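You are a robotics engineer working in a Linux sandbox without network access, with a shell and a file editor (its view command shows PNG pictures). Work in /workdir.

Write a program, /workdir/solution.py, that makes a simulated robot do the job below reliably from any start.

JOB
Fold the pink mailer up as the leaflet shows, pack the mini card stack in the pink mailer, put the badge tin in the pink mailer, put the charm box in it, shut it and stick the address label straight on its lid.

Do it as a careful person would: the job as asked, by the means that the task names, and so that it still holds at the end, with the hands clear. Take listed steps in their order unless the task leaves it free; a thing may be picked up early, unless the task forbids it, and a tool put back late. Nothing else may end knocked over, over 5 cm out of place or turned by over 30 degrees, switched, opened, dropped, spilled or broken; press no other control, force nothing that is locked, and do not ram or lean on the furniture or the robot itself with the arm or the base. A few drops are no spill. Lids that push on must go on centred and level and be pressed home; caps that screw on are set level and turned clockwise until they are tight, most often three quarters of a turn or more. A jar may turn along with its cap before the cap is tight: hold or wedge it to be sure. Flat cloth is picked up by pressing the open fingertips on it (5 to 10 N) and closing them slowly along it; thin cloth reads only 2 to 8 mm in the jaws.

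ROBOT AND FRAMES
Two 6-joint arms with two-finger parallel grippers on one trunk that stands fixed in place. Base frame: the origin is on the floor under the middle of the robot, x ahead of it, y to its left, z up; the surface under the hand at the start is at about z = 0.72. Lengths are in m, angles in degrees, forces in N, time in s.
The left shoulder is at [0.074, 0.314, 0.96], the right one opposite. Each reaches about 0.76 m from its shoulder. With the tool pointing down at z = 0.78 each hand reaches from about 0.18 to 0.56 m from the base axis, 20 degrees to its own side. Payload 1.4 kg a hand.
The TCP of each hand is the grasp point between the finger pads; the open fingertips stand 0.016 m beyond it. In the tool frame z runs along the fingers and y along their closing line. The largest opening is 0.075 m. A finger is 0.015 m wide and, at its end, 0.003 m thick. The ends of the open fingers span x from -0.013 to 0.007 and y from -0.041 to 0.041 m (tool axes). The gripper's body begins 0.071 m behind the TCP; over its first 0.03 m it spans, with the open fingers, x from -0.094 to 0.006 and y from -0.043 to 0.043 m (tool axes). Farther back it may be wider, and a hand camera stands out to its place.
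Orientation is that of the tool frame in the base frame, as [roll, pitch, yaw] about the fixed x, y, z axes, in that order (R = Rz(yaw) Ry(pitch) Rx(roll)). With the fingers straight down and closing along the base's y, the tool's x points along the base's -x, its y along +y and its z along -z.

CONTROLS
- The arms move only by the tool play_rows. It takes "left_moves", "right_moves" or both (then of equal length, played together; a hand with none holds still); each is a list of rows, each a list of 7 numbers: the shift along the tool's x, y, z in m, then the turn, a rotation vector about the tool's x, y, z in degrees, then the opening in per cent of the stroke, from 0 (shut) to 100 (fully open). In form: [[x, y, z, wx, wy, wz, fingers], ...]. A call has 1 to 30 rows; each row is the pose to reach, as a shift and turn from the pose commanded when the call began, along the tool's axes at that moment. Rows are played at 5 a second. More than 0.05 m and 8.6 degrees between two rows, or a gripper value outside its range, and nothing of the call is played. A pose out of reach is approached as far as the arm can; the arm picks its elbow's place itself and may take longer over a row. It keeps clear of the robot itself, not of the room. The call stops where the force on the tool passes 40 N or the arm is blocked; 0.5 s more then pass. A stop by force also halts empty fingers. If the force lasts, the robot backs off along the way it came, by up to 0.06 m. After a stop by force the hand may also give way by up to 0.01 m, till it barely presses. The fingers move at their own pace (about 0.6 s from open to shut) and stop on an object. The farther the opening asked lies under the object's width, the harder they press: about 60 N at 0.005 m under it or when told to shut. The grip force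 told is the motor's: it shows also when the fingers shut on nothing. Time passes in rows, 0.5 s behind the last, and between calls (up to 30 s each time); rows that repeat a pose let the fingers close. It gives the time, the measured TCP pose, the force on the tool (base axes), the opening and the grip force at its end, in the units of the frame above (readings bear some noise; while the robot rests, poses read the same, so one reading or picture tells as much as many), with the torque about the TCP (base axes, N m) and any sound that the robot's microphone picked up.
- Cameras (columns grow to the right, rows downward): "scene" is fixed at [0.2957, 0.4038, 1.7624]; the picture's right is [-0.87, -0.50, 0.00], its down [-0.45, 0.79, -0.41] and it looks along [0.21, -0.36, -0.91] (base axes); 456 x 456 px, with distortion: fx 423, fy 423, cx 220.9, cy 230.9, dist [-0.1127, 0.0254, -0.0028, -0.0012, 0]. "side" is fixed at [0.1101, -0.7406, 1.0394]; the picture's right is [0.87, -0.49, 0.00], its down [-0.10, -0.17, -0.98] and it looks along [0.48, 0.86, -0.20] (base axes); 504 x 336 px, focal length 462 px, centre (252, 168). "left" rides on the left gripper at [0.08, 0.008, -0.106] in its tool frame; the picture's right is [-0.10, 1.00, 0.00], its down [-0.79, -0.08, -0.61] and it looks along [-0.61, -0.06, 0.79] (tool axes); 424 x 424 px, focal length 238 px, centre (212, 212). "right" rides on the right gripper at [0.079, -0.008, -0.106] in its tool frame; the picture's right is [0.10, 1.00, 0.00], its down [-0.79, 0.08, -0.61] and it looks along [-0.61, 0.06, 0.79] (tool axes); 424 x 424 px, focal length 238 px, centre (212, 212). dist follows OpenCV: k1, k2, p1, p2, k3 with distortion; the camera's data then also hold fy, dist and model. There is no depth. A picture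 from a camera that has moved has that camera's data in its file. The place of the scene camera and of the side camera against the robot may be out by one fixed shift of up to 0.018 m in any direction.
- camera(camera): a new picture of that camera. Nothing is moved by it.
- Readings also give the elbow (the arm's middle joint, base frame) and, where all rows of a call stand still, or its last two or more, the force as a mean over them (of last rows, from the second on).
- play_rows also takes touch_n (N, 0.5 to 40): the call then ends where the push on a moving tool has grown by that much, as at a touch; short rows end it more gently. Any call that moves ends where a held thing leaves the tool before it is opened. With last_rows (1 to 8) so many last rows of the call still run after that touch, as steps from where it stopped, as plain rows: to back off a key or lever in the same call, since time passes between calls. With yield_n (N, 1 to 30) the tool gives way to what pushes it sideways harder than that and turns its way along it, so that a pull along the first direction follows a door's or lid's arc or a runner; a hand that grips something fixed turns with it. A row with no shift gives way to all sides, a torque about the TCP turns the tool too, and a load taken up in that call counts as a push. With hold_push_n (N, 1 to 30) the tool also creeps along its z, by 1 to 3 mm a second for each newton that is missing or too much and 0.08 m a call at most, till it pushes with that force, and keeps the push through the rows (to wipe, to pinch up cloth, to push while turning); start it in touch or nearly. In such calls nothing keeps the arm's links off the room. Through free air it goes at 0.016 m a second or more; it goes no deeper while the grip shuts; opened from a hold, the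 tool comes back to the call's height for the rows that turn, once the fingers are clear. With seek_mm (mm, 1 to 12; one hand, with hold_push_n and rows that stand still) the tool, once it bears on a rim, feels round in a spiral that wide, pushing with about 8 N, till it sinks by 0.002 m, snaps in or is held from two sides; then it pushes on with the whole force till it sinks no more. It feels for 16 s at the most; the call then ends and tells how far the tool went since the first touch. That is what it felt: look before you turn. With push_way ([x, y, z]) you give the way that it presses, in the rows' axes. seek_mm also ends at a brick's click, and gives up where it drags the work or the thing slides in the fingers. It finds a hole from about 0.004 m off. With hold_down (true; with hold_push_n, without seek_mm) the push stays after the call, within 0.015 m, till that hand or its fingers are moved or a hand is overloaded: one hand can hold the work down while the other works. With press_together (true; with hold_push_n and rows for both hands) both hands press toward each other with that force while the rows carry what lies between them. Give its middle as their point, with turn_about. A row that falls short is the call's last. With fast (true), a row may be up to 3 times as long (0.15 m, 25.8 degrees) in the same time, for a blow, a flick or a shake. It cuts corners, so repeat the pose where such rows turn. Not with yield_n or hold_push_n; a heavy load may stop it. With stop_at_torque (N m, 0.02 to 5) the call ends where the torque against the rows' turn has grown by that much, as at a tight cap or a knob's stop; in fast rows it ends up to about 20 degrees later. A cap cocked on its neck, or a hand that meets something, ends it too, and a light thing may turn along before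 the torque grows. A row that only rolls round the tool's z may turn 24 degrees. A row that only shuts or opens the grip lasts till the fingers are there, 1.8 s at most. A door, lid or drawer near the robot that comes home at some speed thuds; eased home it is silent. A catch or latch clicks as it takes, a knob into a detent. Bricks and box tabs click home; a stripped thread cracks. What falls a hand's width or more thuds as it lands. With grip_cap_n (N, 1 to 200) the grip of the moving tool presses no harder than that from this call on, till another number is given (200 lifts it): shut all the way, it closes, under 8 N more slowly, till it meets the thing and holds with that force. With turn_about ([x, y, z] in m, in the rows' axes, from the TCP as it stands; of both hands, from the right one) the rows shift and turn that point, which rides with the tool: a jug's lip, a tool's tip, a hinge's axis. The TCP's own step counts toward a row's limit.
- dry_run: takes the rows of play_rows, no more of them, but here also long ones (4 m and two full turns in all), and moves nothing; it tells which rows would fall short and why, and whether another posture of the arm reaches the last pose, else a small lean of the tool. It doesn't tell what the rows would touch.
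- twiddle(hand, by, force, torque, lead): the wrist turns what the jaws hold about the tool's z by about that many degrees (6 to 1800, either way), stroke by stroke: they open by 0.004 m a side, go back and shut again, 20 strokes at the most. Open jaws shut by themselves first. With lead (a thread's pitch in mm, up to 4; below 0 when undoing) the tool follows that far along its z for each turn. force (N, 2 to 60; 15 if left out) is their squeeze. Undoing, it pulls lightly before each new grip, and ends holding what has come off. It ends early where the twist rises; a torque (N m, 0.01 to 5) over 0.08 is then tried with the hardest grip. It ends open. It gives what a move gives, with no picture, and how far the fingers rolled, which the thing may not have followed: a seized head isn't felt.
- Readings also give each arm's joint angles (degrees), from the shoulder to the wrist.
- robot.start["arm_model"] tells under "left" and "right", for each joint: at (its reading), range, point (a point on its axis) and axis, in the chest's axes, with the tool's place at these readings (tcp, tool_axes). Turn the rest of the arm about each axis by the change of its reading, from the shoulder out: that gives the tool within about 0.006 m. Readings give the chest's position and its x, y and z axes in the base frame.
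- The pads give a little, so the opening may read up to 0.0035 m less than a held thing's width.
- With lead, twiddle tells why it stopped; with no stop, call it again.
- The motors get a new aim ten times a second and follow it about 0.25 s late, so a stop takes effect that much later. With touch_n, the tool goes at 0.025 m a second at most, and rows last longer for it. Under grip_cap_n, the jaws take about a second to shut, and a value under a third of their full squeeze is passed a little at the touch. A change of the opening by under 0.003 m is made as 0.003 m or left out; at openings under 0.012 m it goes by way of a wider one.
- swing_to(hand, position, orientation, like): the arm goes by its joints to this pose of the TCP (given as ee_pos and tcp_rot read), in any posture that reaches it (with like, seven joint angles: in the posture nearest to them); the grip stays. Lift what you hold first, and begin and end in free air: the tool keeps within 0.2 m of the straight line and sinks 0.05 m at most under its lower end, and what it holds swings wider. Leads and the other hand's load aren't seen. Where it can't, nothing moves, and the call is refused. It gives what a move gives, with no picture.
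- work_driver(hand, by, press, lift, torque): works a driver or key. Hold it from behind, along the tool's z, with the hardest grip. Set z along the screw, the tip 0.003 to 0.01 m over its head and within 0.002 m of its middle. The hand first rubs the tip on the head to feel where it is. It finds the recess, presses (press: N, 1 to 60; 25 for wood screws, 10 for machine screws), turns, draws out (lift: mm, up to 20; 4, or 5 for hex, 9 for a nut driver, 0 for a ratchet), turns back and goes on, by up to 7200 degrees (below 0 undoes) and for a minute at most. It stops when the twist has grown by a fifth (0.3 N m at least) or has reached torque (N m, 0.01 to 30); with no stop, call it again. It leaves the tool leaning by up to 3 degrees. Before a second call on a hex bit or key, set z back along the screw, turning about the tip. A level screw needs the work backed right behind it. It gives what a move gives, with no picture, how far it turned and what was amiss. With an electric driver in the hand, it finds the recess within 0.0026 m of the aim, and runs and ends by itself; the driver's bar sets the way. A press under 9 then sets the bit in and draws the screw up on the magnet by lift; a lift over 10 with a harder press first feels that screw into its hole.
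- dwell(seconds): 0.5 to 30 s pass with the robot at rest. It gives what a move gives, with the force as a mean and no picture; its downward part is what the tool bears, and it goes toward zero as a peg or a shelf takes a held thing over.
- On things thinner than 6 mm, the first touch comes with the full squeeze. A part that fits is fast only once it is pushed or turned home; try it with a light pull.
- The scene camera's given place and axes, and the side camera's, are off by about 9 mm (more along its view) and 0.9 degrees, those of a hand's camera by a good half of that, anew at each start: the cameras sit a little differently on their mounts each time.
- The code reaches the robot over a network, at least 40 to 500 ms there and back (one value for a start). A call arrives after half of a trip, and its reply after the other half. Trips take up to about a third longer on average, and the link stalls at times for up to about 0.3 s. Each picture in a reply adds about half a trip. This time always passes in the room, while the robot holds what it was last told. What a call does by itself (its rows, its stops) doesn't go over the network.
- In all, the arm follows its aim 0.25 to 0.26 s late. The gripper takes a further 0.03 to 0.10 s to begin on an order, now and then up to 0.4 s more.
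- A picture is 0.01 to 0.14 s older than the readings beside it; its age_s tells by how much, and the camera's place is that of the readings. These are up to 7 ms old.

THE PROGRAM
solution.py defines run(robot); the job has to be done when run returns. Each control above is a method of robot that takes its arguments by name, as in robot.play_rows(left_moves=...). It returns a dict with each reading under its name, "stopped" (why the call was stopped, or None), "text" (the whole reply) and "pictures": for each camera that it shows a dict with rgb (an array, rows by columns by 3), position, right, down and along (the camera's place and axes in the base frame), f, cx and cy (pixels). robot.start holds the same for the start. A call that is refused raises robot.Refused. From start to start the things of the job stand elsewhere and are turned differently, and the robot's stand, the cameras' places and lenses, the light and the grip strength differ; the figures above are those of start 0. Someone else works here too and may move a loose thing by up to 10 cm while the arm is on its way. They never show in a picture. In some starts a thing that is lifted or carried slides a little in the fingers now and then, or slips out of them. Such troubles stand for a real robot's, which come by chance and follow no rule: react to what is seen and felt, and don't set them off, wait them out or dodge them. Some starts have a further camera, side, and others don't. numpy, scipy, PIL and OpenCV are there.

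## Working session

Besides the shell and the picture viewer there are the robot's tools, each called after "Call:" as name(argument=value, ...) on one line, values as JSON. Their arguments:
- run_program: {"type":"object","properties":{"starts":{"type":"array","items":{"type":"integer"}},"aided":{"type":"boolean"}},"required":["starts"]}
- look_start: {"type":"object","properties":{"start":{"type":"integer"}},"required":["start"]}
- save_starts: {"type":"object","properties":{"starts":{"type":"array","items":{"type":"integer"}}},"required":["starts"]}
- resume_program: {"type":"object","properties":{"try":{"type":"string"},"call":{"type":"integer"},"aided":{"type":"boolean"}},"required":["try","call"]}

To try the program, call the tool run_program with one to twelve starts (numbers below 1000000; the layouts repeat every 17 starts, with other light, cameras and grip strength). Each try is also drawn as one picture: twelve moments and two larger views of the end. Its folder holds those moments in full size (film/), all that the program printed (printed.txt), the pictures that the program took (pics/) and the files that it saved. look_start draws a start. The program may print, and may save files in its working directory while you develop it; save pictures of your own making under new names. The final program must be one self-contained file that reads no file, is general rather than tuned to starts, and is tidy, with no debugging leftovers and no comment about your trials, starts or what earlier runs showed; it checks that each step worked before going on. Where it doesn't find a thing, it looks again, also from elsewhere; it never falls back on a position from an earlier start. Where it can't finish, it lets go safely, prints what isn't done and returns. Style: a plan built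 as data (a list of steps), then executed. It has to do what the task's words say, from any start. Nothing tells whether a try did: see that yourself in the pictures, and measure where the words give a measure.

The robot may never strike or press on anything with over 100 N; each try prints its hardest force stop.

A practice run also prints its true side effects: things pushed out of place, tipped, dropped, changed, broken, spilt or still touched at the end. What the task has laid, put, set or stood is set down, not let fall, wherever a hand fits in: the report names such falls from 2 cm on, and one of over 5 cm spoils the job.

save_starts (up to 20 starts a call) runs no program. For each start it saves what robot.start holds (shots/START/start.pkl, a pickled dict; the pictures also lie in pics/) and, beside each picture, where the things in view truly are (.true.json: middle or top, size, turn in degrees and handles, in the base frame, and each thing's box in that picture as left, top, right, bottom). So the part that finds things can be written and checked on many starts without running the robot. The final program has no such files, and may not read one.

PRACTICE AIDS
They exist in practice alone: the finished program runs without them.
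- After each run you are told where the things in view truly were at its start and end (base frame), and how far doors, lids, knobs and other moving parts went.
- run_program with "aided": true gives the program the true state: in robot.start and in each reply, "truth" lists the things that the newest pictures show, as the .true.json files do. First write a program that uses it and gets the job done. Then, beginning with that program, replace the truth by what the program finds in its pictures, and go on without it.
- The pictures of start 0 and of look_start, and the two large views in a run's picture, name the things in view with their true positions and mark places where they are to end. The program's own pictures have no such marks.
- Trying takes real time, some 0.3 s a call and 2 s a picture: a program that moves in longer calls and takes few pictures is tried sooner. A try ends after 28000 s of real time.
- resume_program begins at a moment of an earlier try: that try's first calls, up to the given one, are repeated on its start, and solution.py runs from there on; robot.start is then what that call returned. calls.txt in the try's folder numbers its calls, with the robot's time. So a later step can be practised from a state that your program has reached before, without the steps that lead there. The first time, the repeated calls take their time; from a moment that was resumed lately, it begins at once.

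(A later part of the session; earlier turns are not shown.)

```bash
cd /workdir; cat src/f_fold.py
```

```text
# ---------------------------------------------------------------- folding

Work = namedtuple("Work", "effort side stages pin mailer")
EASY, HARD = 35.0, 90.0
ASKEW, SQUARE = flat_pose(395, -65, 30), flat_pose(400, -50, 4)


def settled(angle, seconds=0.0):
    """The angle that a crease springs back to after it was held at this one."""
    return max(angle - 7, 0) * (0.63 - 0.13 * np.exp(-seconds / 12))


def resistance(panel, angle, rest):
    """The moment that it takes to fold a panel to an angle from the one that it rests at."""
    outline = PANELS[panel].outline
    return np.ptp(outline[outline[:, 0] == 0, 1]) * np.clip((angle - rest) / (0.6 * rest + 10), 0, 1.05)


def chain(side, outer=0.0, top=0.0, inner=0.0):
    """Hinge angles of a side's outer wall, wall top and inner wall."""
    return {f"{SIDE[side]} outer wall": outer, f"{SIDE[side]} wall top": top, f"{SIDE[side]} inner wall": inner}


def fingertip(finger=0, opening=0.0):
    """The end of one finger (+1 or -1 along the closing line) or of both, in the tool's frame."""
    return FINGERTIP + vec(0, finger * (opening / 2 + 1.5), 0)


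def touching(attitudes, frame, panel, out, along, edge):
    """Poses in which the shut fingers lie against a panel's outer face with their tips at a spot, and how far off the face these are.

    Fingers that meet the panel's free edge first do so as far from their tips as the spot lies from that edge.
    """
    if edge:
        axis = attitudes[:, :3, 2] @ frame[:3, :3]
        slant = np.clip(atan(-axis[:, 2], -axis[:, 0]), 0, 90) * (axis[:, 2] < 0)
        out = out + (PANELS[panel].outline[:, 0].max() - out) * (1 - cos(slant)) + 4 * sin(slant)
    poses = placed(attitudes, (frame @ shift(out, along))[..., :3, 3])
    centres, radii = gripper_balls(0, 0)
    own = BEHIND_TIP[:len(radii)] < 65
    local = apply(inv(frame) @ poses, centres[own])
    offs = np.where(beside(panel, local) < radii[own], radii[own] + local[..., 2], 0).clip(0)
    off, webs = offs.max(-1), centres[own, 0] < -10
    return shift(*np.outer(-frame[:3, 2], off + CARD / 2)) @ poses, np.where(offs[:, webs].max(-1) > offs[:, ~webs].max(-1), np.inf, off)


def skimming(attitudes, point, finger=0, opening=0.0):
    """Poses with a fingertip over this point and the finger's lowest part at its height."""
    poses = placed(attitudes, point, fingertip(finger, opening))
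    centres, radii = gripper_balls(opening, 0)
    end = (BEHIND_TIP[:len(radii)] < 12) & (finger * centres[:, 1] >= 0)
    return shift(z=point[2] - (apply(poses, centres[end])[..., 2] - radii[end]).min(-1)) @ poses


def aside(mailer, side, poses):
    """A cost that keeps a hand's body on its own side of the mailer."""
    return np.maximum(200 - side * apply(inv(mailer.pose) @ poses, vec(-30, 0, -130))[..., 1], 0) / 100


def lying(mailer):
    return {name: frame for name, frame in mailer.frames().items() if frame[2, 2] > cos(4) and frame[2, 3] < TABLE + 12}


def off_card(mailer, poses):
    """An infinite cost for poses in which the fingertips are not well on a panel that lies on the table."""
    off = np.min([beside(name, apply(inv(frame) @ poses, FINGERTIP)) for name, frame in lying(mailer).items()], axis=0)
    return np.where(off > -6, np.inf, 0)


def pinning(mailer, spots, force):
    """A stage in which the shut fingers pin the card to the table at one of some spots, given in the mailer's frame."""
    attitudes = flat_pose(0, 0, heading_of(mailer.pose), 0) @ ATTITUDES[-ATTITUDES[:, 2, 2] > cos(50)]
    down = np.concatenate([skimming(attitudes, apply(mailer.pose, vec(*spot, CARD))) for spot in spots])
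    return Stage(down, 0, mailer, tuple(lying(mailer)), off_card(mailer, down) + 8 * (1 + down[:, 2, 2]), wrench(-force * UP), ALONE)


def pinning_base(mailer, spots, force=20.0):
    """Like `pinning`, but the nearer to the middle of the base, the better."""
    pin = pinning(mailer, spots, force)
    return pin._replace(cost=pin.cost + ((apply(inv(mailer.pose) @ pin.poses, FINGERTIP)[:, :2] / (16, 28)) ** 2).sum(1))


def gripping(frame, out, along, tilt, flip):
    """Poses that grip a panel with the fingertips at a spot, from its free edge, turned by `tilt` in its plane."""
    return frame @ shift(out, along) @ turn(2, tilt) @ turn(1, -90) @ turn(2, 90 * flip) @ shift(*-FINGERTIP)


def gripping_front(mailer, side, force=16.0):
    """A stage in which the fingers keep the front wall upright and press the mailer down by it."""
    along, tilt, flip = grid(-side * vec(-30, 26, 40, 54), range(-60, 61, 10), (1, -1))
    state = mailer.folded({"front wall": 88})
    return Stage(gripping(state.frames()["front wall"], 42, along, tilt, flip), 44, state, ("front wall",),
                 (tilt / 40) ** 2 + (along / 30) ** 2, wrench(-force * UP), ALONE)


def meeting(mailer, pin):
    """The poses of a hold, moved along with the panel that it is on to where that stands."""
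    panel = (*pin.touches, "base")[0]
    return mailer.frames()[panel] @ inv(pin.mailer.frames()[panel]) @ pin.poses


def standoff(mailer, pin):
    """Where a hand sets out from to hold the mailer."""
    return meeting(mailer, pin) @ shift(z=-70 if pin.opening else -60)


def holding(cell, side, pin, work):
    """Of the ways in which a hand can hold the mailer, one that leaves room for the other hand's coming work."""
    pin = pin._replace(cost=pin.cost + 3 * aside(cell.mailer, side, pin.poses))
    stages = [pin, Stage(standoff(cell.mailer, pin), pin.opening, cell.mailer, other=ALONE)]
    stages += [pin._replace(poses=stage.mailer.pose @ inv(pin.mailer.pose) @ pin.poses, mailer=stage.mailer, other=posture(cell, -side, stage))
               for stage in work[::-1]]
    return cell.choose(side, stages)[0]


def posture(cell, side, stage):
    return cell.arms[side].solve(stage.poses)[0], stage.opening, stage.force


def plan_work(cell, side, stages, alike=0, pins=None):
    """Choose one hand's way through some stages and, if it is to do so, how the other hand holds the mailer meanwhile."""
    stages, pin = [stage._replace(other=ALONE) for stage in stages], None
    for _ in range(2):
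        way = picks(stages, cell.thread(side, stages, alike))
        effort = cell.effort
        if pins is None:
            break
        pin = holding(cell, -side, pins, way)
        effort += cell.effort
        if cell.effort < 16:
            break
        stages = [stage._replace(other=posture(cell, -side, pin)) for stage in stages]
    return Work(effort, side, way, pin, cell.mailer)


def easiest(planner, options):
    """Some work, planned with whichever of these options makes it easiest; None if none makes it possible."""
    works = []
    for option in options:
        with suppress(Trouble):
            works.append(planner(option))
        if works and works[-1].effort < EASY:
            break
    return min(works, key=lambda work: work.effort, default=None)


def following(cell, stages, planned):
    """Stages moved along with the mailer, which stood at `planned` when they were made."""
    motion = cell.mailer.pose @ inv(planned.pose)
    if np.linalg.norm(apply(motion, planned.pose[:3, 3]) - planned.pose[:3, 3]) > 20 or abs(heading_of(motion)) > 8:
        raise Trouble("the mailer has moved")
    return [stage._replace(poses=motion @ stage.poses, mailer=stage.mailer.folded({}, motion @ stage.mailer.pose)) for stage in stages]


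def hold(cell, side, stage):
    """Come down on the mailer along the fingers, shut them and stay pressed on it."""
    cell.travel(side, standoff(cell.mailer, stage), stage.opening)
    look(cell, side)
    met, down = meeting(cell.mailer, stage), following(cell, [stage], stage.mailer)[0]
    rows = cell.track(side, [Way(shift(z=8) @ met)], 12)
    rows += cell.track(side, [Way(met)] + [Way(None, 0)] * 4 * bool(stage.opening) + [Way(down.poses), Way(None, None, stage.force)], 4, rows)
    cell.play({side: rows})
    cell.mailer = cell.mailer.folded({panel: stage.mailer.angles[panel] for panel in stage.touches[:1]})


def lift_off(cell, side, opening=None, distance=60):
    """Take the push away, open the fingers and back off, as nearly along them as there is room."""
    arm = cell.arms[side]
    if opening:
        cell.move(side, Way(None), Way(None, opening), rest=1, grip_cap_n=200)
    swerves = np.stack(grid((0, -0.4, 0.4), (0, -0.4, 0.4), (0, 0.6, 3)), 1)
    ways, cost = distance * unit(swerves - arm.target[:3, 2]), np.minimum(np.linalg.norm(swerves, axis=1), 1) * 8
    for share in (0.2, 0.5, 1):
        joints, room = arm.solve(shift(*share * ways.T) @ arm.target)
        short = np.minimum([room - 3, *cell.margins(side, joints, Stage(None, arm.grip, cell.mailer)).values()], 0)
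        cost += (short ** 2).sum(0) / 4 + 1000 * (room < 0)
    cell.move(side, Way(None), Way(shift(*ways[cost.argmin()]) @ arm.target), pace=15)


def reach(cell, work):
    """Bring a hand to the start of its work; gives the stages, fitted to where the mailer is then seen."""
    cell.travel(work.side, following(cell, work.stages, work.mailer)[0].poses, work.stages[0].opening)
    look(cell, work.side)
    return following(cell, work.stages, work.mailer)


def begin(cell, work):
    """Like `reach`, after the other hand has taken hold of the mailer or has made room."""
    cell.park(work.side if work.pin else -work.side)
    if work.pin:
        hold(cell, -work.side, work.pin)
    return reach(cell, work)


def review(cell, side, *choices):
    """See from above, with a hand's camera, what some work has come to; the other hand makes room unless it holds the mailer."""
    if not cell.arms[-side].force.any():
        cell.park(-side)
    try:
        cell.travel(side, overlooking(cell, side, apply(cell.mailer.pose, vec(0, 0, 50)), (230, 270, 310), cell.mailer.pose[:3, :3] @ vec(0.25, 0, -1)))
    except Trouble:
        cell.park(side)
        side = None
    look(cell, side, choices)


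def between(start, goal, share):
    """A pose on the table part of the way from one to another."""
    return flat_pose(*(start + (goal - start) * share)[:2, 3], heading_of(start) + wrap(heading_of(goal) - heading_of(start)) * share)


def remoteness(start, goal):
    """How far one pose on the table is from another, counting a degree as three millimetres."""
    return np.linalg.norm(np.r_[(goal - start)[:2, 3], 3 * wrap(heading_of(goal) - heading_of(start))])


def drawn(mailer, spot, goal):
    """How near to a goal one pull at a spot brings the flat mailer; off its middle, a pull also turns it."""
    lever = np.subtract(spot, (53, 0))
    spin = vec(-lever[1], lever[0]) / (lever @ lever + 21000)
    rates = np.vstack([np.eye(2) + np.outer((spot[1], -spot[0]), spin), 3 * np.degrees(spin)])
    wanted = inv(mailer.pose) @ goal
    pull = np.linalg.lstsq(rates, np.r_[wanted[:2, 3], 3 * heading_of(wanted)], rcond=None)[0]
    return mailer.pose @ flat_pose(*rates @ pull * (1, 1, 1 / 3) * min(1, 70 / np.linalg.norm(pull)), z=0)


def dragging(mailer, spot, goal):
    """Stages in which the shut fingertips press on the card and draw it along; they slip on it by most of its way."""
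    pull = apply(inv(mailer.pose) @ goal, vec(*spot, 0)) - vec(*spot, 0)
    down = pinning(mailer, [spot - 0.4 * pull[:2]], 4.0)
    way, stages = mailer.pose[:3, :3] @ (1.8 * pull + 6 * unit(pull)), []
    for share in (0, 0.5, 1):
        state, poses = mailer.folded({}, between(mailer.pose, goal, share)), shift(*share * way) @ down.poses
        stages.append(down._replace(poses=poses, mailer=state, cost=3 * down.cost + (off_card(state, poses) if share == 1 else 0)))
    above = [stage._replace(poses=shift(z=height) @ stage.poses, force=FREE, cost=0.0)
             for stage, height in ((stages[0], 60), (stages[0], 8), (stages[0], 0), (stages[-1], 60))]
    return above[:3] + stages + above[3:]


def towing(mailer, goal):
    """Stages in which the fingers take the standing front wall and carry the mailer by it."""
    along, tilt, flip = grid((-40, -25, 25, 40), range(-45, 46, 15), (1, -1))
    stages = []
    for share, out, opening, lift in ((0, 95, 40, 0), (0, 40, 40, 0), (0, 40, 0, 0), (0, 40, 0, 3), (0.5, 40, 0, 3), (1, 40, 0, 3),
                                      (1, 40, 0, 0), (1, 40, 40, 0), (1, 95, 40, 0)):
        state = mailer.folded({}, between(mailer.pose, goal, share))
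        poses = shift(z=lift) @ gripping(state.frames()["front wall"], out, along, tilt, flip)
        stages.append(Stage(poses, opening, state, ("front wall",), (tilt / 45) ** 2 + (along / 40) ** 2 / 3))
    return stages


def next_stroke(cell, goal):
    """The work that brings the mailer nearest to a goal in one go; None if there is none that brings it much nearer."""
    mailer, far = cell.mailer, remoteness(cell.mailer.pose, goal)
    if mailer.angles["front wall"] > 55:
        strokes = [(None, between(mailer.pose, goal, share * min(1, 200 / far))) for share in (1, 0.6, 0.3)]
    else:
        spots = [(0, 0), (83, 0), (165, 0), (235, 0)] + [(0, side * y) for side in SIDE for y in (60, 120, 180)]
        strokes = [(spot, between(mailer.pose, drawn(mailer, spot, goal), share)) for spot in spots for share in (1, 0.6)]
    crowded = crowding(cell, mailer)
    left = [remoteness(aim, goal) + max(crowding(cell, mailer.folded({}, aim)) - crowded - 25, 0) / 4 for _, aim in strokes]
    best, least = None, far - 8
    for remains, (spot, aim) in sorted(zip(left, strokes), key=lambda pair: pair[0]):
        for side in SIDE if remains < least else ():
            with suppress(Trouble):
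                stages = dragging(mailer, spot, aim) if spot else towing(mailer, aim)
                work = plan_work(cell, side, stages, len(stages) - 1)
                cost = remains + work.effort / 3 + np.linalg.norm((cell.arms[side].target - work.stages[0].poses)[:3, 3]) / 100
                best, least = (work, cost) if cost < least else (best, least)
    return best


def slide(cell, goal):
    """Bring the mailer as near to a place on the table as the hands can, stroke by stroke."""
    for _ in range(10):
        say("   slide", round(remoteness(cell.mailer.pose, goal)), six_of(inv(goal) @ cell.mailer.pose)[[0, 1, 5]])
        work = remoteness(cell.mailer.pose, goal) > 20 and next_stroke(cell, goal)
        if not work:
            return
        stages = begin(cell, work)
        rows = cell.track(work.side, ways_of(stages[1:2]), 12)
        rows += cell.track(work.side, ways_of(stages[2:4]), 4, rows)
        rows += cell.track(work.side, ways_of(stages[4:]), 10, rows)
        cell.play({work.side: rows})
        cell.mailer = stages[-1].mailer
        look(cell, work.side, moved=40)


def crowding(cell, mailer):
    """A cost for the mailer's being too near other things, or over the table's edge."""
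    corners = np.concatenate([apply(frame, np.c_[outline, np.zeros(len(outline))]) for name, frame in mailer.frames().items()
                              for ends in [PANELS[name].outline] for outline in (ends, (ends + np.roll(ends, 1, 0)) / 2)])
< truncated lines 293-411 >
...n the way back the wing is bent outward, so that it will not stand in the side wall's way.
    """
    wall, wing = "back wall", f"{SIDE[side]} lid wing"
    tilt, bend, flip = grid(range(-50, 51, 10), range(0, 50, 8), (1, -1))
    start, ajar = mailer.angles[wall], mailer.angles[wing]

    def stage(angle, opening=0.0, least=0.0):
        state = mailer.folded({wall: angle, "lid": 0, wing: least})
        poses = gripping(state.frames()["lid"] @ PANELS[wing].hinge @ turn(1, -bend - least), 28, -side * 52, side * tilt, flip)
        return Stage(poses, opening, state, (wing, "lid"), (bend / (4 if least else 25)) ** 2 + (tilt / 50) ** 2)

    taken = stage(start, 24)._replace(mailer=mailer)
    entry = placed(taken.poses, mailer.point(wing, 60, -side * 56) + vec(0, 0, max(20 - ajar, 0) / 3))
    return ([taken._replace(poses=shift(z=30) @ entry, touches=()), taken._replace(poses=entry), taken]
            + [stage(angle, 0, -FLATTEN * np.interp(angle, (96, top), (0, 1))) for angle in np.linspace(start, top, 13)]
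            + [stage(angle, 0, -FLATTEN * share) for angle, share in ((106, 0.75), (86, 0.5), (66, 0.2))])


FLATTEN = 30


def raise_back_wall(cell, side, top=128):
    wall, spots = "back wall", [(x, -side * 55) for x in (-38, -26)]
    work = begin(cell, arranged(cell, lambda side: plan_work(cell, side, paging(cell.mailer, side, top), 3, pinning_base(cell.mailer, spots, 22)), [side]))
    cell.follow(side, work[:3], pace=7)
    cell.trace("at", side, SIDE[side])
    cell.move(side, Way(None, 0), rest=1, grip_cap_n=200)
    cell.trace("grip", side, "scene")
    cell.follow(side, work[3:9], pace=14)
    cell.trace("turn", side, "scene")
    cell.follow(side, work[9:16], pace=12)
    cell.wait(15)
    cell.trace("flat", side, "scene")
    cell.follow(side, work[16:], pace=12)
    cell.trace("back", side, "scene")
    cell.mailer = work[-1].mailer
    lift_off(cell, side, 50)
    lift_off(cell, -side)
    review(cell, side, span(wall, 0, 90))


def swinging(mailer, top):
    """Stages in which the fingers grip the front wall from its top edge and swing it up, pressing the mailer down by it."""
    wall, rest = "front wall", mailer.angles["front wall"]
    along, tilt, flip = grid((-68, -50, -32, 32, 50, 68), range(-70, 71, 10), (1, -1))
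    start = max(rest, 36)

    def stage(angle, opening=0.0, force=4.0):
        state = mailer.folded({wall: angle})
        poses = gripping(state.frames()[wall], 44, along, tilt, flip)
        return Stage(poses, opening, state, (wall, "left front ear", "right front ear"), (tilt / 60) ** 2 + (along / 60) ** 2, wrench(-force * UP))

    around = stage(start, 30 + 1.1 * (start - rest), 0)._replace(mailer=mailer)
    return [around._replace(poses=around.poses @ shift(z=-55)), around] + [stage(angle) for angle in np.linspace(start, top, 9)]


def swing_front_wall(cell, top=105, seconds=6):
    planned = arranged(cell, lambda side: plan_work(cell, side, swinging(cell.mailer, top), 10), (RIGHT, LEFT))
    side, work = planned.side, begin(cell, planned)
    cell.follow(side, work[:2], pace=6)
    cell.trace("at", side, SIDE[side])
    cell.move(side, Way(None, 0), rest=1, grip_cap_n=200)
    cell.trace("grip", side, "scene")
    cell.follow(side, work[2:], pace=9)
    cell.trace("turn", side, "scene")
    back, rest = eased(cell, work[2:], "front wall", seconds)
    cell.follow(side, back, pace=12)
    cell.mailer = cell.mailer.folded({"front wall": rest})
    lift_off(cell, side, 34)
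    review(cell, side, span("front wall", 0, 90))


def pushing(state, side, panel, spot, rest, lengthwise=0.0, edge=False, attitudes=ATTITUDES):
    """A stage in which the shut fingers push a panel round from its outer face, and with a force toward its hinge."""
    frame = state.frames()[panel]
    poses, off = touching(flat_pose(0, 0, heading_of(state.pose), 0) @ attitudes, frame, panel, *spot, edge)
    force = frame[:3, :3] @ vec(-lengthwise, 0, resistance(panel, state.angles[panel], rest) / spot[0])
    return Stage(poses, 0, state, (), np.where(off > 17, np.inf, (off / 7) ** 2 + aside(state, side, poses)), wrench(force))


def straddling(state, point, toward, lean, opening, touches, nods, finger=1):
    """A stage with the leading (1) or the trailing (-1) fingertip at a point; the hand may nod about the line through both."""
    nod, flip = grid(nods, (90, -90))
    poses = shift(*point) @ turn(2, heading_of(state.pose) + toward) @ turn(1, -lean) @ shift(-finger * opening / 2, 0, 5 * np.abs(sin(nod))) @ turn(0, nod) @ attitude(flip)
    return Stage(poses @ shift(*-FINGERTIP), opening, state, touches, (nod / 40) ** 2)


def coming_up(mailer, stage, away):
    """Two stages that bring the fingers in beside where they begin to push."""
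    return [Stage(shift(*away) @ stage.poses @ shift(z=-back), 0, mailer) for back in (60, 0)]


def from_side(side, towards, leans):
    """Closely spaced attitudes, in which a hand finds a way under a low panel."""
    fin, toward, lean = grid(range(-50, 31, 8), towards, leans)
    return attitude(side * fin, -side * toward, lean)


def carrying_over(mailer, side, end, top, weights=()):
    """Stages in which the shut fingers get behind the front or the back wall and carry it over the base.

    Toward the end the lid may lean on the hand that holds the base.
    """
    wall = f"{END[end]} wall"
    rest, stages = mailer.angles[wall], []
    path = [(angle, 0) for angle in np.linspace(rest + 2, top, max(int((top - rest) / 13) + 1, 2))]
    for angle, weight in path + [(top + weight / 2, weight) for weight in weights]:
        state = mailer.folded({wall: angle, "lid": mailer.angles["lid"] - max(angle - 122, 0) * (end == BACK)})
        if end == FRONT:
            spot = 49, -side * np.interp(angle, (45, 90), (60, 34))
            push = pushing(state, side, wall, spot, rest, np.interp(angle, (45, 70), (1.5, 0)), True)
        else:
            attitudes = from_side(side, range(105, 156, 5), range(42, 78, 5)) if angle < 80 else ATTITUDES
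            push = pushing(state, side, wall, (np.interp(angle, (70, 110), (56, 48)), side * 60), rest, attitudes=attitudes)
        down = weight * unit(state.frames()[wall][:3, 2] - UP)
        stages.append(push._replace(force=push.force + wrench(down), cost=push.cost + 2 * (weight - push.poses[:, :3, 2] @ down)))
    return coming_up(mailer, stages[0], 16 * end * mailer.pose[:3, 0]) + stages


def chain_angles(mailer, side):
    return [mailer.angles[name] for name in chain(side)]


def raising(mailer, side):
    """Stages in which the shut fingers get under a side's flat walls, while the mailer is lifted, and push them up."""
    outer, _, inner = chain(side)
    push = []
    for angle in np.linspace(25, 86, 6):
        state = mailer.folded({outer: angle})
        force = wrench(state.frames()[outer][:3, 2] * resistance(outer, angle, 0) / 112)
        attitudes = from_side(side, range(35, 91, 5), range(54, 83, 4)) if angle < 30 else ATTITUDES
        push.append(pushing(state, side, inner, (42, side * 22), 0, attitudes=attitudes)._replace(force=force))
    lifted = mailer.folded({}, shift(z=LIFT) @ mailer.pose)
    return [Stage(push[0].poses @ shift(z=-60), 0, mailer), Stage(push[0].poses, 0, lifted)] + push


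def raise_side(cell, side):
    outer, _, inner = chain(side)
    work, holder = on_side(cell, side, raising, 2), cell.arms[-side]
    down, wall = Way(holder.target, None, holder.force), cell.mailer.frames()["front wall"]
    cell.move(-side, Way(None), Way(shift(z=LIFT) @ wall @ turn(1, 12) @ inv(wall) @ down.pose), pace=8)
    cell.trace("lifted", -side, SIDE[side])
    cell.follow(side, work[:2], pace=9)
    cell.trace("under", side, "scene")
    rows = cell.track(-side, [Way(shift(z=10) @ down.pose)], 8)
    cell.play({-side: rows + cell.track(-side, [Way(down.pose), down], 4, rows)})
    cell.trace("down", -side, "scene")
    cell.follow(side, work[2:], pace=9)
    cell.trace("up", side, "scene")
    back, rest = eased(cell, work[2:], outer, 4)
    cell.follow(side, back, pace=12)
    cell.mailer = cell.mailer.folded({outer: rest})
    lift_off(cell, side)
    review(cell, side, span(outer, 0, 70))


LIFT = 75.0
ROLL = ((10, 9, 28, 36, 28, 2.5, 0.5), (35, 9, 28, 36, 28, 2, 2), (60, 9, 27, 35, 16, 1.5, 3), (85, 9, 25, 28, 0, 1.5, 4),
        (102, 16, 24, 22, 0, 1.5, 5), (106, 38, 28, 14, 0, 1, 4), (103, 62, 35, 5, 0, 1, 3), (97, 83, 40, 0, 0, 0, 2))


def rolling(mailer, side):
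    """Stages in which one finger pushes a side's inner wall over the ears, the other gets behind the outer wall, and both pinch.

    The finger pushes near the wall top, so that this is folded first, and then slides toward the free edge.
    """
    outer, _, inner = chain(side)
    raised, tipped, bent = chain_angles(mailer, side)
    fresh = np.interp(tipped + bent, (25, 60), (1, 0))
    touches = carried_by(outer) + [f"{SIDE[side]} {end} ear" for end in END.values()]

    def stage(top, bend, out, lean, slack, inward, down, angle=90):
        state = mailer.folded(chain(side, angle, max(top, tipped), max(bend, bent)))
        point = state.point(inner, out, side * 16, -CARD / 2)
        behind = (apply(inv(state.frames()[outer]), point)[2] + CARD / 2) / sin(angle + lean)
        poses = straddling(state, point, -side * 90, lean, behind + slack * fresh, touches, range(-52, 53, 4))
        return poses._replace(force=wrench(-side * inward * mailer.pose[:3, 1] - down * UP))

    push = [stage(0, 0, np.interp(angle + tipped + bent, (40, 85), (50, 28)), 38, slack, 1.5 * share, 0, angle)
            for share, slack in ((0, 12), (0.35, 12), (0.7, 12), (1, 26)) for angle in [raised + share * (89 - raised)]]
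    clear = shift(*-16 * fresh * mailer.frames()[inner][:3, 2]) @ push[0].poses
    return ([Stage(clear @ shift(z=-back), push[0].opening + 26 * (1 - fresh), mailer) for back in (50, 0)]
            + push + [stage(*values) for values in ROLL])


def on_side(cell, side, stages, alike):
    """Begin some work on one side of the mailer, with the other hand on the front wall; that may be there already."""
    def planner(side):
        pin = gripping_front(cell.mailer, side)
        return plan_work(cell, side, stages(pin.mailer, side), alike, pin)

    if cell.arms[-side].force.any():
        with suppress(Trouble):
            work = stages(cell.mailer, side)
            work = picks(work, cell.thread(side, work, alike))
            return reach(cell, Work(cell.effort, side, work, None, cell.mailer))
        lift_off(cell, -side, 34)
    return begin(cell, arranged(cell, planner, [side]))


def straightening(mailer, side):
    return carrying_over(mailer, side, BACK, 91)


def straighten_back(cell, side):
    """Push the back wall upright: while it leans, its ears stand too high for the wall tops."""
    cell.mailer = cell.mailer.folded({"back wall": min(cell.mailer.angles["back wall"], 82)})
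    work = on_side(cell, side, straightening, 2)
    cell.follow(side, work[:2], pace=9)
    cell.follow(side, work[2:], pace=6, rest=3)
    cell.trace("upright", side, "scene")
    cell.follow(side, [stage._replace(force=FREE) for stage in work[-2::-1]], pace=9)
    cell.mailer = cell.mailer.folded({"back wall": 86})


def roll_in(cell, side):
    work = on_side(cell, side, rolling, 2)
    cell.sounds = []
    cell.follow(side, work[:2], pace=9)
    cell.trace("in", side, SIDE[side])
    cell.follow(side, work[2:6], pace=8)
    cell.trace("roll", side, "scene")
    for stage in work[6:]:
        cell.follow(side, [stage], pace=4, grip_cap_n=200)
        cell.trace("roll", side, "scene")
    for squeeze, down in ((12, 2), (12, 12), (12, 22), (60, 22)):
        if not cell.sounds:
            cell.move(side, Way(None, 0, wrench(-down * UP)), rest=5, grip_cap_n=squeeze)
            cell.trace("pinch", side, "scene")
    if cell.sounds:
        cell.locked.add(side)
    cell.mailer = cell.mailer.folded(chain(side, 90, 90, 90) if cell.sounds else chain(side, 50, 30, 72))
    cell.move(side, Way(None), Way(None, 26), rest=1, grip_cap_n=200)
    cell.trace("open", side, SIDE[side])
    lift_off(cell, side)
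    lift_off(cell, -side, 34)
    review(cell, side, *walls_in_doubt(side) * (side not in cell.locked))


def walls_in_doubt(side):
    outer, top, inner = chain(side)
    return [[chain(side, 90, 90, 90)] + [chain(side, *angles) for angles in zip(*grid(range(0, 71, 5), (0, 30), (0, 35, 72)))],
            span(outer, 0, 90), span(inner, 0, 100)]


def stepwise(cell, side, stages, **options):
    if not STEP: return cell.follow(side, stages, **options)
    for stage in stages:
        cell.follow(side, [stage], **options); cell.trace("F%.1f" % np.linalg.norm(stage.force[:3]), side, "scene")


STEP = 0


def carry_over(cell, end, top, weights, seconds):
    wall = f"{END[end]} wall"
    spots = vec((12, 20), (12, 42), (24, 25), (24, 48), (33, 52)) if end == BACK else vec((24, 48), (22, 72), (22, 102))
    planned = arranged(cell, lambda side: plan_work(cell, side, carrying_over(cell.mailer, side, end, top, weights), 2,
                                                    pinning_base(cell.mailer, spots * (-end, -side))), (end, -end))
    side, work = planned.side, begin(cell, planned)
    cell.follow(side, work[:2], pace=9)
    cell.trace("in", side)
    cell.follow(side, work[2:-len(weights)], pace=8)
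    cell.trace("over", side, "scene")
    for stage in work[-len(weights):]:
        cell.follow(side, [stage], pace=8)
        cell.trace("bear", side, "scene")
    back, rest = eased(cell, work, wall, seconds)
    cell.trace("held", side, "scene")
    cell.follow(side, back, pace=12)
    cell.mailer = cell.mailer.folded({wall: rest})
    lift_off(cell, side)
    lift_off(cell, -side)
    review(cell, side, span(wall, 40, 100))


def turning_in(mailer, side, flap, spot, top):
    """Stages in which the shut fingers push an ear or a wing round toward the inside."""
    rest = mailer.angles[flap]
    push = [pushing(mailer.folded({flap: angle}), side, flap, spot, rest) for angle in np.linspace(rest + 2, top, int((top - rest) / 16) + 2)]
    return coming_up(mailer, push[0], -14 * mailer.frames()[flap][:3, 2] + 4 * UP) + push


def fold_ear(cell, side, end, top=153, seconds=8):
    ear, spots = f"{SIDE[side]} {END[end]} ear", [(x, -side * y) for x in (-16, 0, 16) for y in (15, 42)]
    work = begin(cell, arranged(cell, lambda side: plan_work(cell, side, turning_in(cell.mailer, side, ear, (34, -side * end * 17), top), 2,
                                                             pinning_base(cell.mailer, spots, 22)), [side]))
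    cell.follow(side, work[:2], pace=9)
    cell.trace("in", side, SIDE[side])
    stepwise(cell, side, work[2:], pace=9)
    back, rest = eased(cell, work, ear, seconds)
    cell.trace("held", side, "scene")
    cell.follow(side, back, pace=12)
    cell.mailer = cell.mailer.folded({ear: rest})
    lift_off(cell, side)
    lift_off(cell, -side)
    review(cell, side, span(f"{END[end]} wall", 60, 95), span(ear, 0, 110))
```

```bash
cd /workdir; sed -n 290,414p src/f_fold.py; cat src/k_plan.py src/x_dev.py src/y1.py
```

```text
    """A cost for the mailer's being too near other things, or over the table's edge."""
    corners = np.concatenate([apply(frame, np.c_[outline, np.zeros(len(outline))]) for name, frame in mailer.frames().items()
                              for ends in [PANELS[name].outline] for outline in (ends, (ends + np.roll(ends, 1, 0)) / 2)])
    gaps = [block.distance(corners).min() - (35 if name == "address label" else 15) for name, block in cell.blocks.items()]
    worked = [mailer.point(name, 70, 0) for name in ("front wall", "left inner wall", "right inner wall")]
    gaps.append(apply(inv(cell.places["table's edge"]), worked)[:, 0].min() - 10)
    return (np.minimum(gaps, 0) ** 2).sum() / 4


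def good_places(cell, best):
    """Places that the mailer has room in, those first that are nearest to the best one and to where it is."""
    poses = flat_pose(*grid(range(325, 446, 15), range(-230, 91, 20), range(-20, 41, 5)))
    costs = np.array([(remoteness(best, pose) / 25) ** 2 + remoteness(cell.mailer.pose, pose) / 40
                      + crowding(cell, cell.mailer.folded({}, pose)) for pose in poses])
    chosen = []
    for i in np.argsort(costs):
        if costs[i] < costs.min() + 45 and all(remoteness(pose, poses[i]) > 32 for pose in chosen):
            chosen.append(poses[i])
    return chosen


def bring_to(cell, station):
    cell.station = station
    slide(cell, good_places(cell, station)[0])


def arranged(cell, planner, sides):
    """Some work, planned; if the arms cannot do it well where the mailer stands, it is first slid to where they can."""
    mailer, work = cell.mailer, easiest(planner, sides)
    best, least = None, work.effort - EASY if work else np.inf
    for pose in good_places(cell, cell.station)[:40] if least > HARD - EASY else ():
        cell.mailer = mailer.folded({}, pose)
        elsewhere = easiest(planner, sides)
        if elsewhere and elsewhere.effort < least:
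            best, least = pose, elsewhere.effort
        if least < EASY:
            break
    cell.mailer = mailer
    if best is not None:
        slide(cell, best)
        work = easiest(planner, sides)
    if work is None:
        raise Trouble("the arms cannot get at the work")
    return work


def eased(cell, work, hinge, seconds):
    """Keep a panel at the end of its way for a while; gives the stages that let it spring back, and where it will rest."""
    cell.wait(seconds)
    rest = settled(work[-1].mailer.angles[hinge], seconds + 2)
    back = [(stage, stage.mailer.angles[hinge]) for stage in work[-2::-1] if stage.mailer.angles[hinge] > rest - 14]
    return [stage._replace(force=stage.force * np.clip((angle - rest) / (angle - settled(angle)), 0, 1)) for stage, angle in back], rest


def prying(mailer, panel, alongs, pin, rock=32, dip=2):
    """Stages in which one finger pins the card behind a crease while the other grips the panel's edge and takes it up."""
    reach, start = PANELS[panel].outline[:, 0].max(), mailer.angles[panel]
    hinge = mailer.folded({panel: 0}).frames()[panel]
    fin, along, nod = grid((90, -90), alongs, range(-40, 41, 10))
    behind = min(OPEN - reach - 1, 16)

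    def stage(tilt, gripped=False, height=0.0, force=pin, share=1.0):
        angle = start + max(tilt, 0) * (1 + behind / reach) * gripped
        width = reach * cos(angle - tilt) + behind * cos(tilt) - 3 if gripped else OPEN
        pivot = hinge @ shift(-behind, along, CARD / 2 + height)
        poses = pivot @ turn(1, -tilt) @ shift(width / 2 + 3, 0, 6 * np.abs(sin(nod))) @ turn(0, nod) @ attitude(fin) @ shift(*-FINGERTIP)
        load = wrench(-force * UP, share * (pivot[:, :3, 3] - apply(poses, FINGERTIP)))
        return Stage(poses, reach * cos(start) - 7 if gripped else OPEN, mailer.folded({panel: angle}), (panel, PANELS[panel].parent),
                     np.abs(nod) / 30, load)

    return ([stage(-2, height=height, force=0) for height in (45, 18, 0)] + [stage(-2, share=0), stage(-dip, True, share=0.6)]
            + [stage(tilt, True) for tilt in (rock / 2, rock)] + [stage(rock), stage(rock / 2, height=25, force=0)])


def level(cell, side, stage):
    """Press both open fingertips down; tells how the planned poses must be moved to lie as the fingers found the work."""
    arm, correction = cell.arms[side], np.eye(4)
    ends = [fingertip(finger, stage.opening) for finger in (1, -1)]
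    for _ in range(2):
        cell.move(side, Way(correction @ stage.poses, None, stage.force), pace=4)
        planned = apply(stage.poses, ends)
        rise = apply(arm.pose, ends)[:, 2] - planned[:, 2]
        line = planned[0] - planned[1]
        tilt = unit(np.cross(line, UP)) * atan(rise[0] - rise[1], np.linalg.norm(line))
        correction = shift(z=rise.mean()) @ about(planned.mean(0), pose_of(np.r_[0, 0, 0, tilt]))
        say("   level", rise)
    return correction


def pry(cell, panel, sides, alongs, least, squeeze, pin, rock=34, pace=9, tries=6):
    """Pry a flat panel up, again and again, until it stays open by an angle."""
    side = arranged(cell, lambda side: plan_work(cell, side, prying(cell.mailer, panel, alongs, pin, rock), 8), sides).side
    cell.park(-side)
    variant = cell.thread(side, prying(cell.mailer, panel, alongs, pin, rock), 8)
    cell.travel(side, picks(prying(cell.mailer, panel, alongs, pin, rock), variant)[0].poses, OPEN)
    before, dip = 0, 2
    for attempt in range(tries + 1):
        cell.follow(side, picks(prying(cell.mailer, panel, alongs, pin, rock), variant)[1:2], pace=12)
        look(cell, side, [span(panel, 0, 35)] * (attempt > 0))
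        if cell.mailer.angles[panel] >= least or attempt == tries:
            break
        if attempt and cell.mailer.angles[panel] < before + 3:
            pin, squeeze, dip = min(pin + 3, 22), min(squeeze + 3, 15), min(dip + 1, 4)
        before = cell.mailer.angles[panel]
        work = picks(prying(cell.mailer, panel, alongs, pin, rock, dip), variant)
        cell.follow(side, work[2:3], pace=5)
        correction = level(cell, side, work[3])
        work = [stage._replace(poses=correction @ stage.poses) for stage in work]
        cell.follow(side, work[3:4], pace=5)
        cell.move(side, Way(None, work[4].opening, work[4].force), pace=9, grip_cap_n=squeeze)
        cell.trace("in %.0f %.0f" % (work[4].opening, squeeze), side)
        cell.follow(side, work[5:7], pace=pace, fast=pace > 9, rest=1)
        cell.trace("up", side, SIDE[side])
        cell.follow(side, work[7:8], pace=3, grip_cap_n=200)
        cell.follow(side, work[8:], pace=12)
    cell.follow(side, picks(prying(cell.mailer, panel, alongs, pin, rock), variant)[:1], pace=15)


def paging(mailer, side, top):
    """Stages that take the lid by a wing and turn it over like a page; the card may swivel in the fingers.

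    On the way back the wing is bent outward, so that it will not stand in the side wall's way.
    """
    wall, wing = "back wall", f"{SIDE[side]} lid wing"
    tilt, bend, flip = grid(range(-50, 51, 10), range(0, 50, 8), (1, -1))
# ---------------------------------------------------------------- the plan

Step = namedtuple("Step", "name action arguments done doubts needs", defaults=((), None, (), ()))
ATTEMPTS = 4
WEIGHTS = (3, 8, 14)


def folded(hinge, least):
    return lambda cell: cell.mailer.angles[hinge] >= least


def folding(name, action, arguments, hinge, least, needs=()):
    """A step that is done when a hinge is folded far enough."""
    return Step(name, action, arguments, folded(hinge, least), [span(hinge, 0, least + 30)], needs)


def make_plan():
    """The job as a list of steps. After a mishap the steps that one `needs` are checked again, and repeated where they have come undone."""
    loosen_wing = folding("loosen the left wing", pry, ("left lid wing", (LEFT, RIGHT), (-58,), 17, 7, 13), "left lid wing", 14)
    raise_back = folding("raise the back wall", raise_back_wall, (LEFT,), "back wall", 40, [loosen_wing])
    raise_front = folding("raise the front wall", swing_front_wall, (100, 4), "front wall", 38)
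    ears = {side: [folding(f"fold the {SIDE[side]} {END[end]} ear in", fold_ear, (side, end), f"{SIDE[side]} {END[end]} ear", 72) for end in END]
            for side in SIDE}
    plan = [Step("find everything", find_everything),
            Step("slide the blank into reach", bring_to, (ASKEW,)),
            folding("loosen the front wall", pry, ("front wall", (RIGHT, LEFT), (-50, -25, 25, 50), 17, 13, 20, 35), "front wall", 14),
            loosen_wing,
            raise_back,
            folding("crease the back wall", carry_over, (BACK, 141, WEIGHTS, 30), "back wall", 72, [raise_back]),
            raise_front,
            folding("crease the front wall", carry_over, (FRONT, 138, (3,), 15), "front wall", 68, [raise_front]),
            *ears[RIGHT],
            Step("turn the mailer square", bring_to, (SQUARE,)),
            *ears[LEFT]]
    for side, name in SIDE.items():
        rise = [folding(f"raise the {name} outer wall", raise_side, (side,), f"{name} outer wall", 25, ears[side])]
        rise += [Step("straighten the back wall", straighten_back, (side,))] * (side == LEFT)
        plan += rise + [Step(f"roll the {name} inner wall in", roll_in, (side,), lambda cell, side=side: side in cell.locked, walls_in_doubt(side), rise)]
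    plan += [Step(f"pack the {name}", pack, (name,), lambda cell, name=name: name in cell.packed) for name in ITEMS]
    plan += [folding(f"fold the {name} wing in", fold_wing, (side,), f"{name} lid wing", 85) for side, name in SIDE.items()]
    crease = folding("crease the tuck flap", crease_tuck, (), "tuck flap", 40)
    return plan + [crease,
                   Step("shut the lid", shut_lid, (), folded("lid", 82), [LID_IN_DOUBT], [crease]),
                   Step("lay the label on the lid", lay_label),
                   Step("press the label on", press_label)]


def put_back(cell):
    """Set a thing that a hand still carries down where it took it."""
    side, (above, taken, *lifted) = cell.carried
    cell.carried = None
    cell.travel(side, lifted[-1].poses, pace=8)
    cell.move(side, *[Way(stage.poses) for stage in lifted[-2::-1] + [taken]], pace=5)
    cell.move(side, Way(None, above.opening), rest=2, grip_cap_n=200)
    cell.follow(side, [above])


def let_go(cell):
    """Free both hands without dropping anything, and take them out of the way."""
    carrier = cell.carried and cell.carried[0]
    for side, arm in sorted(cell.arms.items(), key=lambda pair: -pair[1].target[2, 3]):
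        at_mailer = side != carrier and cell.mailer and cell.mailer.distance(apply(arm.pose, FINGERTIP)) < 30
        if at_mailer or arm.target[2, 3] < TABLE + 60:
            with suppress(Trouble):
                lift_off(cell, side, side != carrier and arm.width > 1 and min(arm.width + 22, OPEN), 70)
    if carrier:
        with suppress(Trouble):
            put_back(cell)
    for side in (*SIDE, *SIDE):
        cell.arms[side].burden = EMPTY
        with suppress(Trouble):
            cell.park(side)


def take_stock(cell, step):
    """After a mishap, see how things stand."""
    if step.action is find_everything:
        return
    doubts = [paths for each in (*step.needs, step) for paths in each.doubts]
    with suppress(Trouble):
        look(cell, None, step.doubts, 30.0)
    with suppress(Trouble):
        review(cell, LEFT if cell.mailer.pose[1, 3] > 0 else RIGHT, *doubts)
    if step.action is pack:
        with suppress(Trouble):
            for side in SIDE:
                cell.park(side)
            find_item(cell, *step.arguments)


def perform(cell, step):
    step.action(cell, *step.arguments)
    if step.done and not step.done(cell):
        raise Trouble("it has not come out as it should")


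def execute(cell, plan):
    """Work through a plan; gives the steps that could not be done."""
    todo, mishaps = list(plan), Counter()
    while todo:
        step = todo[0]
        try:
            perform(cell, step)
            todo.pop(0)
        except (Trouble, cell.robot.Refused) as trouble:
            print(f"Trouble as I tried to {step.name}: {trouble}")
            mishaps[step.name] += 1
            let_go(cell)
            if mishaps[step.name] == ATTEMPTS:
                break
            take_stock(cell, step)
            todo[:1] = [] if step.done and step.done(cell) else [need for need in step.needs if not (need.done and need.done(cell))] + [step]
    return todo


def run(robot):
    cell = Cell(robot)
    undone = execute(cell, make_plan())
    let_go(cell)
    print("Not done: " + ", ".join(dict.fromkeys(step.name for step in undone)) if undone else "The mailer is packed, shut and labelled.")
# ---- development only
import os, pickle, sys, time
np.set_printoptions(precision=1, suppress=True, linewidth=200)
OUT=open('out.txt','w')
def say(*a): print(*a,file=OUT); OUT.flush()
START=int(os.getcwd().split('start')[-1]) if 'start' in os.getcwd() else 0
CAL={6:{LEFT:[.2,.3,.3,2.9,-.1,1.8,17.6,2.9,-5,-.3,-.9,-.1],RIGHT:[-.9,.2,0,.9,-2,-2.8,3.9,2.9,-3.4,.1,-.8,-.2]}}
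short=lambda n:''.join(w[0] for w in n.split())
LONG={short(n):n for n in PANELS}
def ang(**a): return {LONG[k]:v for k,v in a.items()}
KEEP=None
class Dev(Cell):
    told=0; n=0; t=0; G=np.eye(4); step=None
    def __init__(s,robot):
        s.mock=type(robot).__name__=='Sim'; s.truth={}
        if s.mock: globals().update(JOINT_SAG=np.zeros(6),JOINT_PLAY=np.zeros(6))
        if robot.start['time_s']>1 and not s.mock:
            import glob
            for f in sorted(glob.glob(f'/workdir/runs/*_start{START}/ck_*.pkl'),reverse=True):
                d=pickle.load(open(f,'rb'))
                if abs(d['t']-robot.start['time_s'])<.01: break
            else: raise SystemExit('no checkpoint')
            blank=pickle.load(open(f'/workdir/shots/{START%17}/start.pkl','rb')); Cell.__init__(s,type('R',(),{'start':blank})); s.robot=robot
            arms=d.pop('arms'); m=d.pop('mailer'); s.blocks={k:Block(*v) for k,v in d.pop('blocks').items()}; s.__dict__.update(d); s.mailer=Mailer(*m); say('resumed',f,s.step)
            for k in SIDE: s.arms[k].__dict__.update(arms[k])
        else: Cell.__init__(s,robot)
        s.note(robot.start)
    def checkpoint(s,step):
        s.step=step
        if s.mock: return
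        s.wait(.5); d={k:v for k,v in s.__dict__.items() if k not in('robot',)}
        d.update(arms={k:a.__dict__ for k,a in s.arms.items()},mailer=(s.mailer.pose,s.mailer.angles),blocks={k:(b.pose,b.size) for k,b in s.blocks.items()})
        pickle.dump(d,open(f'ck_{s.n:04d}.pkl','wb')); say(f'CHECKPOINT #{s.n} t{s.t:.0f} {step}')
    def looked(s,p,m,a,doubts):
        t=s.true_mailer(); d=six_of(inv(t.pose)@m.pose)
        say(f'   look #{s.n} {len(a)} {a.mean() if len(a) else 0:.2f} d{d} moved{six_of(inv(s.mailer.pose)@m.pose)[[0,1,5]]} ±{doubts["pose"]:.1f} '+' '.join(f"{short(n)}={m.angles[n]:.0f}±{v:.0f}({t.angles[n]:.0f})" for n,v in doubts.items() if n!='pose' and(v>1.5 or abs(m.angles[n]-t.angles[n])>2 or abs(m.angles[n]-s.mailer.angles[n])>2)))
        im=p.rgb.copy(); im[p.hidden>0]=im[p.hidden>0]*.8+(0,0,30); im=cv2.resize(im.astype('uint8'),None,fx=1.5,fy=1.5,interpolation=cv2.INTER_CUBIC)[...,::-1].copy()
        e=visible_edges(p,m); o,c=edge_offsets(p,e,3)
        for q,oo,cc in zip(e.pixels,o,c): cv2.circle(im,tuple(int(v) for v in ((q+.5)*1.5-.5)*8),9,(0,160,0) if cc>.4 and abs(oo)<1.5 else (0,255,255) if cc>.4 else (0,0,255),-1,cv2.LINE_AA,3)
        cv2.imwrite(f'look_{s.n:04d}.jpg',im); pickle.dump(dict(rgb=p.rgb.astype('uint8'),hidden=np.packbits(p.hidden>0),pose=p.pose,focal=p.focal,centre=p.centre,distortion=p.distortion,guess=(s.mailer.pose,s.mailer.angles),found=(m.pose,m.angles),true=(t.pose,t.angles)),open(f'look_{s.n:04d}.pkl','wb'))
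    def note(s,r):
        s.fresh=set()
        for t in r.get('truth') or []: n=t['name'].replace('pink mailer ',''); s.truth[n]=t; s.fresh.add(n)
        s.t=r.get('time_s',s.t)
    def call(s,c,**k):
        r=Cell.call(s,c,**k); s.n+=1; s.note(r)
        if TEXT: say('TEXT',s.n,[k for k in r if not k.startswith(('left_','right_'))],[l for l in r['text'].split('\n') if not l.startswith(('left_','right_','chest','time_s'))])
        if r.get('sound'): say('   SOUND #%d'%s.n,r['sound'])
        if r.get('stopped') or any('out of reach' in k for k in r): say('   STOP #%d'%s.n,r.get('stopped'),[r[k] for k in r if 'out of reach' in k])
        return r
    def true_mailer(s):
        m=s.truth['pink mailer']; return Mailer(s.G@flat_pose(1000*m['centre'][0],1000*m['centre'][1],m['yaw']+90),{n:t['now'] for n,t in s.truth.items() if n in PANELS})
    def cheat(s,*cams):
        for c in cams: s.call('camera',camera=c)
        s.mailer=s.true_mailer()
    def show(s,tag,side=None,cam=None,pt=FINGERTIP):
        if cam: s.call('camera',camera=cam)
        m=s.truth['pink mailer']; o=f'#{s.n} t{s.t:.0f} {tag}'
        if side:
            a=s.arms[side]; B=inv(s.mailer.pose); o+=f' tip{apply(B@a.pose,pt)} err{apply(B@a.pose,pt)-apply(B@a.target,pt)} F{B[:3,:3]@a.load} w{a.width:.1f} lag {np.linalg.norm(six_of(inv(a.reading)@a.command).reshape(2,3),axis=1).round()}'
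        say(o,'|',np.array(m['centre'])*1000,round(m['yaw']+90,1),m['tilt'],' '.join(f"{short(n)}{'' if n in s.fresh else '~'}={t['now']:.{0 if abs(t['now'])>9 else 1}f}" for n,t in s.truth.items() if 'now' in t and abs(t['now'])>.45))
    def thread(s,side,stages,alike=0): return s.planned(Cell.thread,side,stages,alike)
    def route(s,side,goal,opening):
        t=time.time(); r=Cell.route(s,side,goal,opening)
        if VERBOSE and time.time()-t>1.5: say(f'   route {SIDE[side]} {time.time()-t:.1f}s',len(r))
        return r
    def planned(s,f,side,stages,*a):
        t=time.time()
        try: r=f(s,side,stages,*a)
        except Trouble:
            say('   NO WAY',SIDE[side],np.r_[s.mailer.pose[:2,3],heading_of(s.mailer.pose)].round())
            for j,st in enumerate(stages if VERBOSE>1 and not s.told else []):
                s.told=1
                q,room=s.arms[side].solve(st.poses); k=(room>1)&np.isfinite(st.cost)
                if not k.any(): say('    ',j,'unreachable',room.max().round(1)); continue
                M=s.margins(side,q[k],pick(st,k)); w=np.min(list(M.values()),0); i=w.argmax(); say('    ',j,'reach',k.sum(),'free',(w>-12).sum(),{n:round(v[i]) for n,v in M.items() if v[i]<0})
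            raise
        if VERBOSE:
            w={}; rooms=[]; A=[]
            for j,st in enumerate(picks(stages,r)):
                q,room=s.arms[side].solve(st.poses); rooms.append(room)
                for n,v in s.margins(side,q,st).items():
                    if v<w.get(n,(-1,))[0]: w[n]=(round(float(v)),j)
                R=(inv(flat_pose(0,0,heading_of(s.mailer.pose)))@st.poses)[:3,:3] if s.mailer else st.poses; tw,ln=atan(R[1,2],R[0,2]),np.degrees(np.arccos(np.clip(-R[2,2],-1,1))); U=inv(attitude(0,tw,ln))[:3,:3]@R
                a=f'{wrap(-atan(U[1,0],U[0,0])):.0f}/{tw:.0f}/{ln:.0f}'
                if VERBOSE>2: say('     ',j,q.round(0),room.round(0),a)
                if not A or A[-1]!=a: A.append(a)
            say(f'   {f.__name__} {SIDE[side]} {time.time()-t:.1f}s room {min(rooms):.0f} effort {s.effort:.0f}',w,' '.join(A if VERBOSE>1 else A[:1]+A[1:][-1:]))
        return r
    def observe(s,tag='',*a,**k):
        if not s.mock: s.call('camera',camera='scene')
        guess=s.mailer; true=s.true_mailer()
        s.mailer=Mailer(true.pose,{**(guess.angles if guess else {}),**{n:a for n,a in true.angles.items() if n in s.fresh}}); s.show(tag)
    def trace(s,tag,side=None,cam=None,pt=FINGERTIP):
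        if VERBOSE: s.show(tag,side,None if s.mock else cam,pt)
real_look=look
def look(c,side=None,choices=(),moved=14.0):
    if c.mock and not CALIBRATE: c.cheat(); return None
    try: d=real_look(c,side,choices,moved)
    except Trouble:
        if not RESCUE: raise
        say('   LOOK FAILED'); d=photograph(c,side)
    if RESCUE:
        t=c.true_mailer(); e=six_of(inv(t.pose)@c.mailer.pose); bad={n:a for n,a in t.angles.items() if n in c.fresh and abs(a-c.mailer.angles[n])>8}
        if bad: say('   RESCUE',{short(n):(round(c.mailer.angles[n]),a) for n,a in bad.items()}); c.mailer=c.mailer.folded(bad)
        if np.abs(e).max()>7: say('   RESCUE',e); c.mailer=c.mailer.folded({},t.pose)
    return d
real_locate=locate
def locate(p,thing,near,ranges):
    c=CELL
    if not c.mock: return real_locate(p,thing,near,ranges)
    name=[n for n in THINGS if THINGS[n] is thing][0]; t=c.truth[name]; p.rating=1; h=heading_of(near)
    return flat_pose(1000*t['centre'][0],1000*t['centre'][1],h+wrap(t['yaw']+90*(name==LABEL)-h,180)*(ranges[2]>0),near[2,3])
def found(s,p,name,pose):
    t=s.truth.get(name); say(f'   found #{s.n}',name,round(p.rating,2),pose is not None and t and np.r_[(inv(s.G)@pose)[:2,3]-1000*np.array(t['centre'][:2]),wrap(heading_of(inv(s.G)@pose)-t['yaw']-90*(name=='address label'),180)])
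def things(s):
    B=inv(s.true_mailer().pose)@s.G
    say('   things',*[f"{short(n)}{apply(B,1000*np.array(t['centre'])).round()} {wrap(t['yaw']+heading_of(B),180):.0f}/{t['tilt']:.0f}" for n,t in s.truth.items() if n in ITEMS+(LABEL,)])
Dev.found=found; Dev.things=things
real_find=find_everything
def find_everything(s):
    if s.mock and not CALIBRATE:
        s.cheat()
        for k in SIDE: s.park(k)
        for n,(P,) in pickle.load(open('/workdir/dev/places.pkl','rb'))[s.robot.layout].items(): note_place(s,n,P)
        s.robot.set(**SET); s.wait(.5); s.cheat(); s.station=SQUARE if FROM>11 else ASKEW; return
    real_find(s); s.G=s.mailer.pose@inv(s.true_mailer().pose)
    for n in THINGS:
        t=s.truth.get(n); P=s.places.get(n)
        if t: say('   ',n,np.r_[(inv(s.G)@P)[:2,3]-1000*np.array(t['centre'][:2]),wrap(heading_of(P)-t['yaw']-90*(n=='address label'),180)])
    say('G',six_of(inv(s.true_mailer().pose)@s.G@s.true_mailer().pose))
real_perform=perform
def perform(c,step):
    say('>>',step.name); t=time.time()
    try: real_perform(c,step)
    except (Trouble,c.robot.Refused) as e: say('   TROUBLE',e); c.show('then'); raise
    c.show('done'); step.action in (pack,lay_label,press_label,shut_lid) and c.things(); c.checkpoint(step.name)
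TRIES=3; RESCUE=1; VERBOSE=1; TEXT=0; CALIBRATE=0; FROM=1; TO=99; SET={}
def run(robot):
    import traceback
    global CELL,ATTEMPTS
    CELL=c=Dev(robot); ATTEMPTS=TRIES
    try:
        variant(c); plan=make_plan(); names=[s.name for s in plan]
        undone=execute(c,plan[names.index(c.step)+1:TO] if c.step else plan[:1]+plan[FROM:TO])
        let_go(c); c.mock or c.call('camera',camera='scene'); c.show('END'); say('UNDONE',len(undone),undone and undone[0].name)
    except Exception: say(''.join(traceback.format_exc().splitlines(True)[-7:]))
def variant(c):
    global FLATTEN,WEIGHTS
    WEIGHTS=((3,8,14),(4,11,18))[START%2]
    FLATTEN=(20,30,38)[START%3]
```

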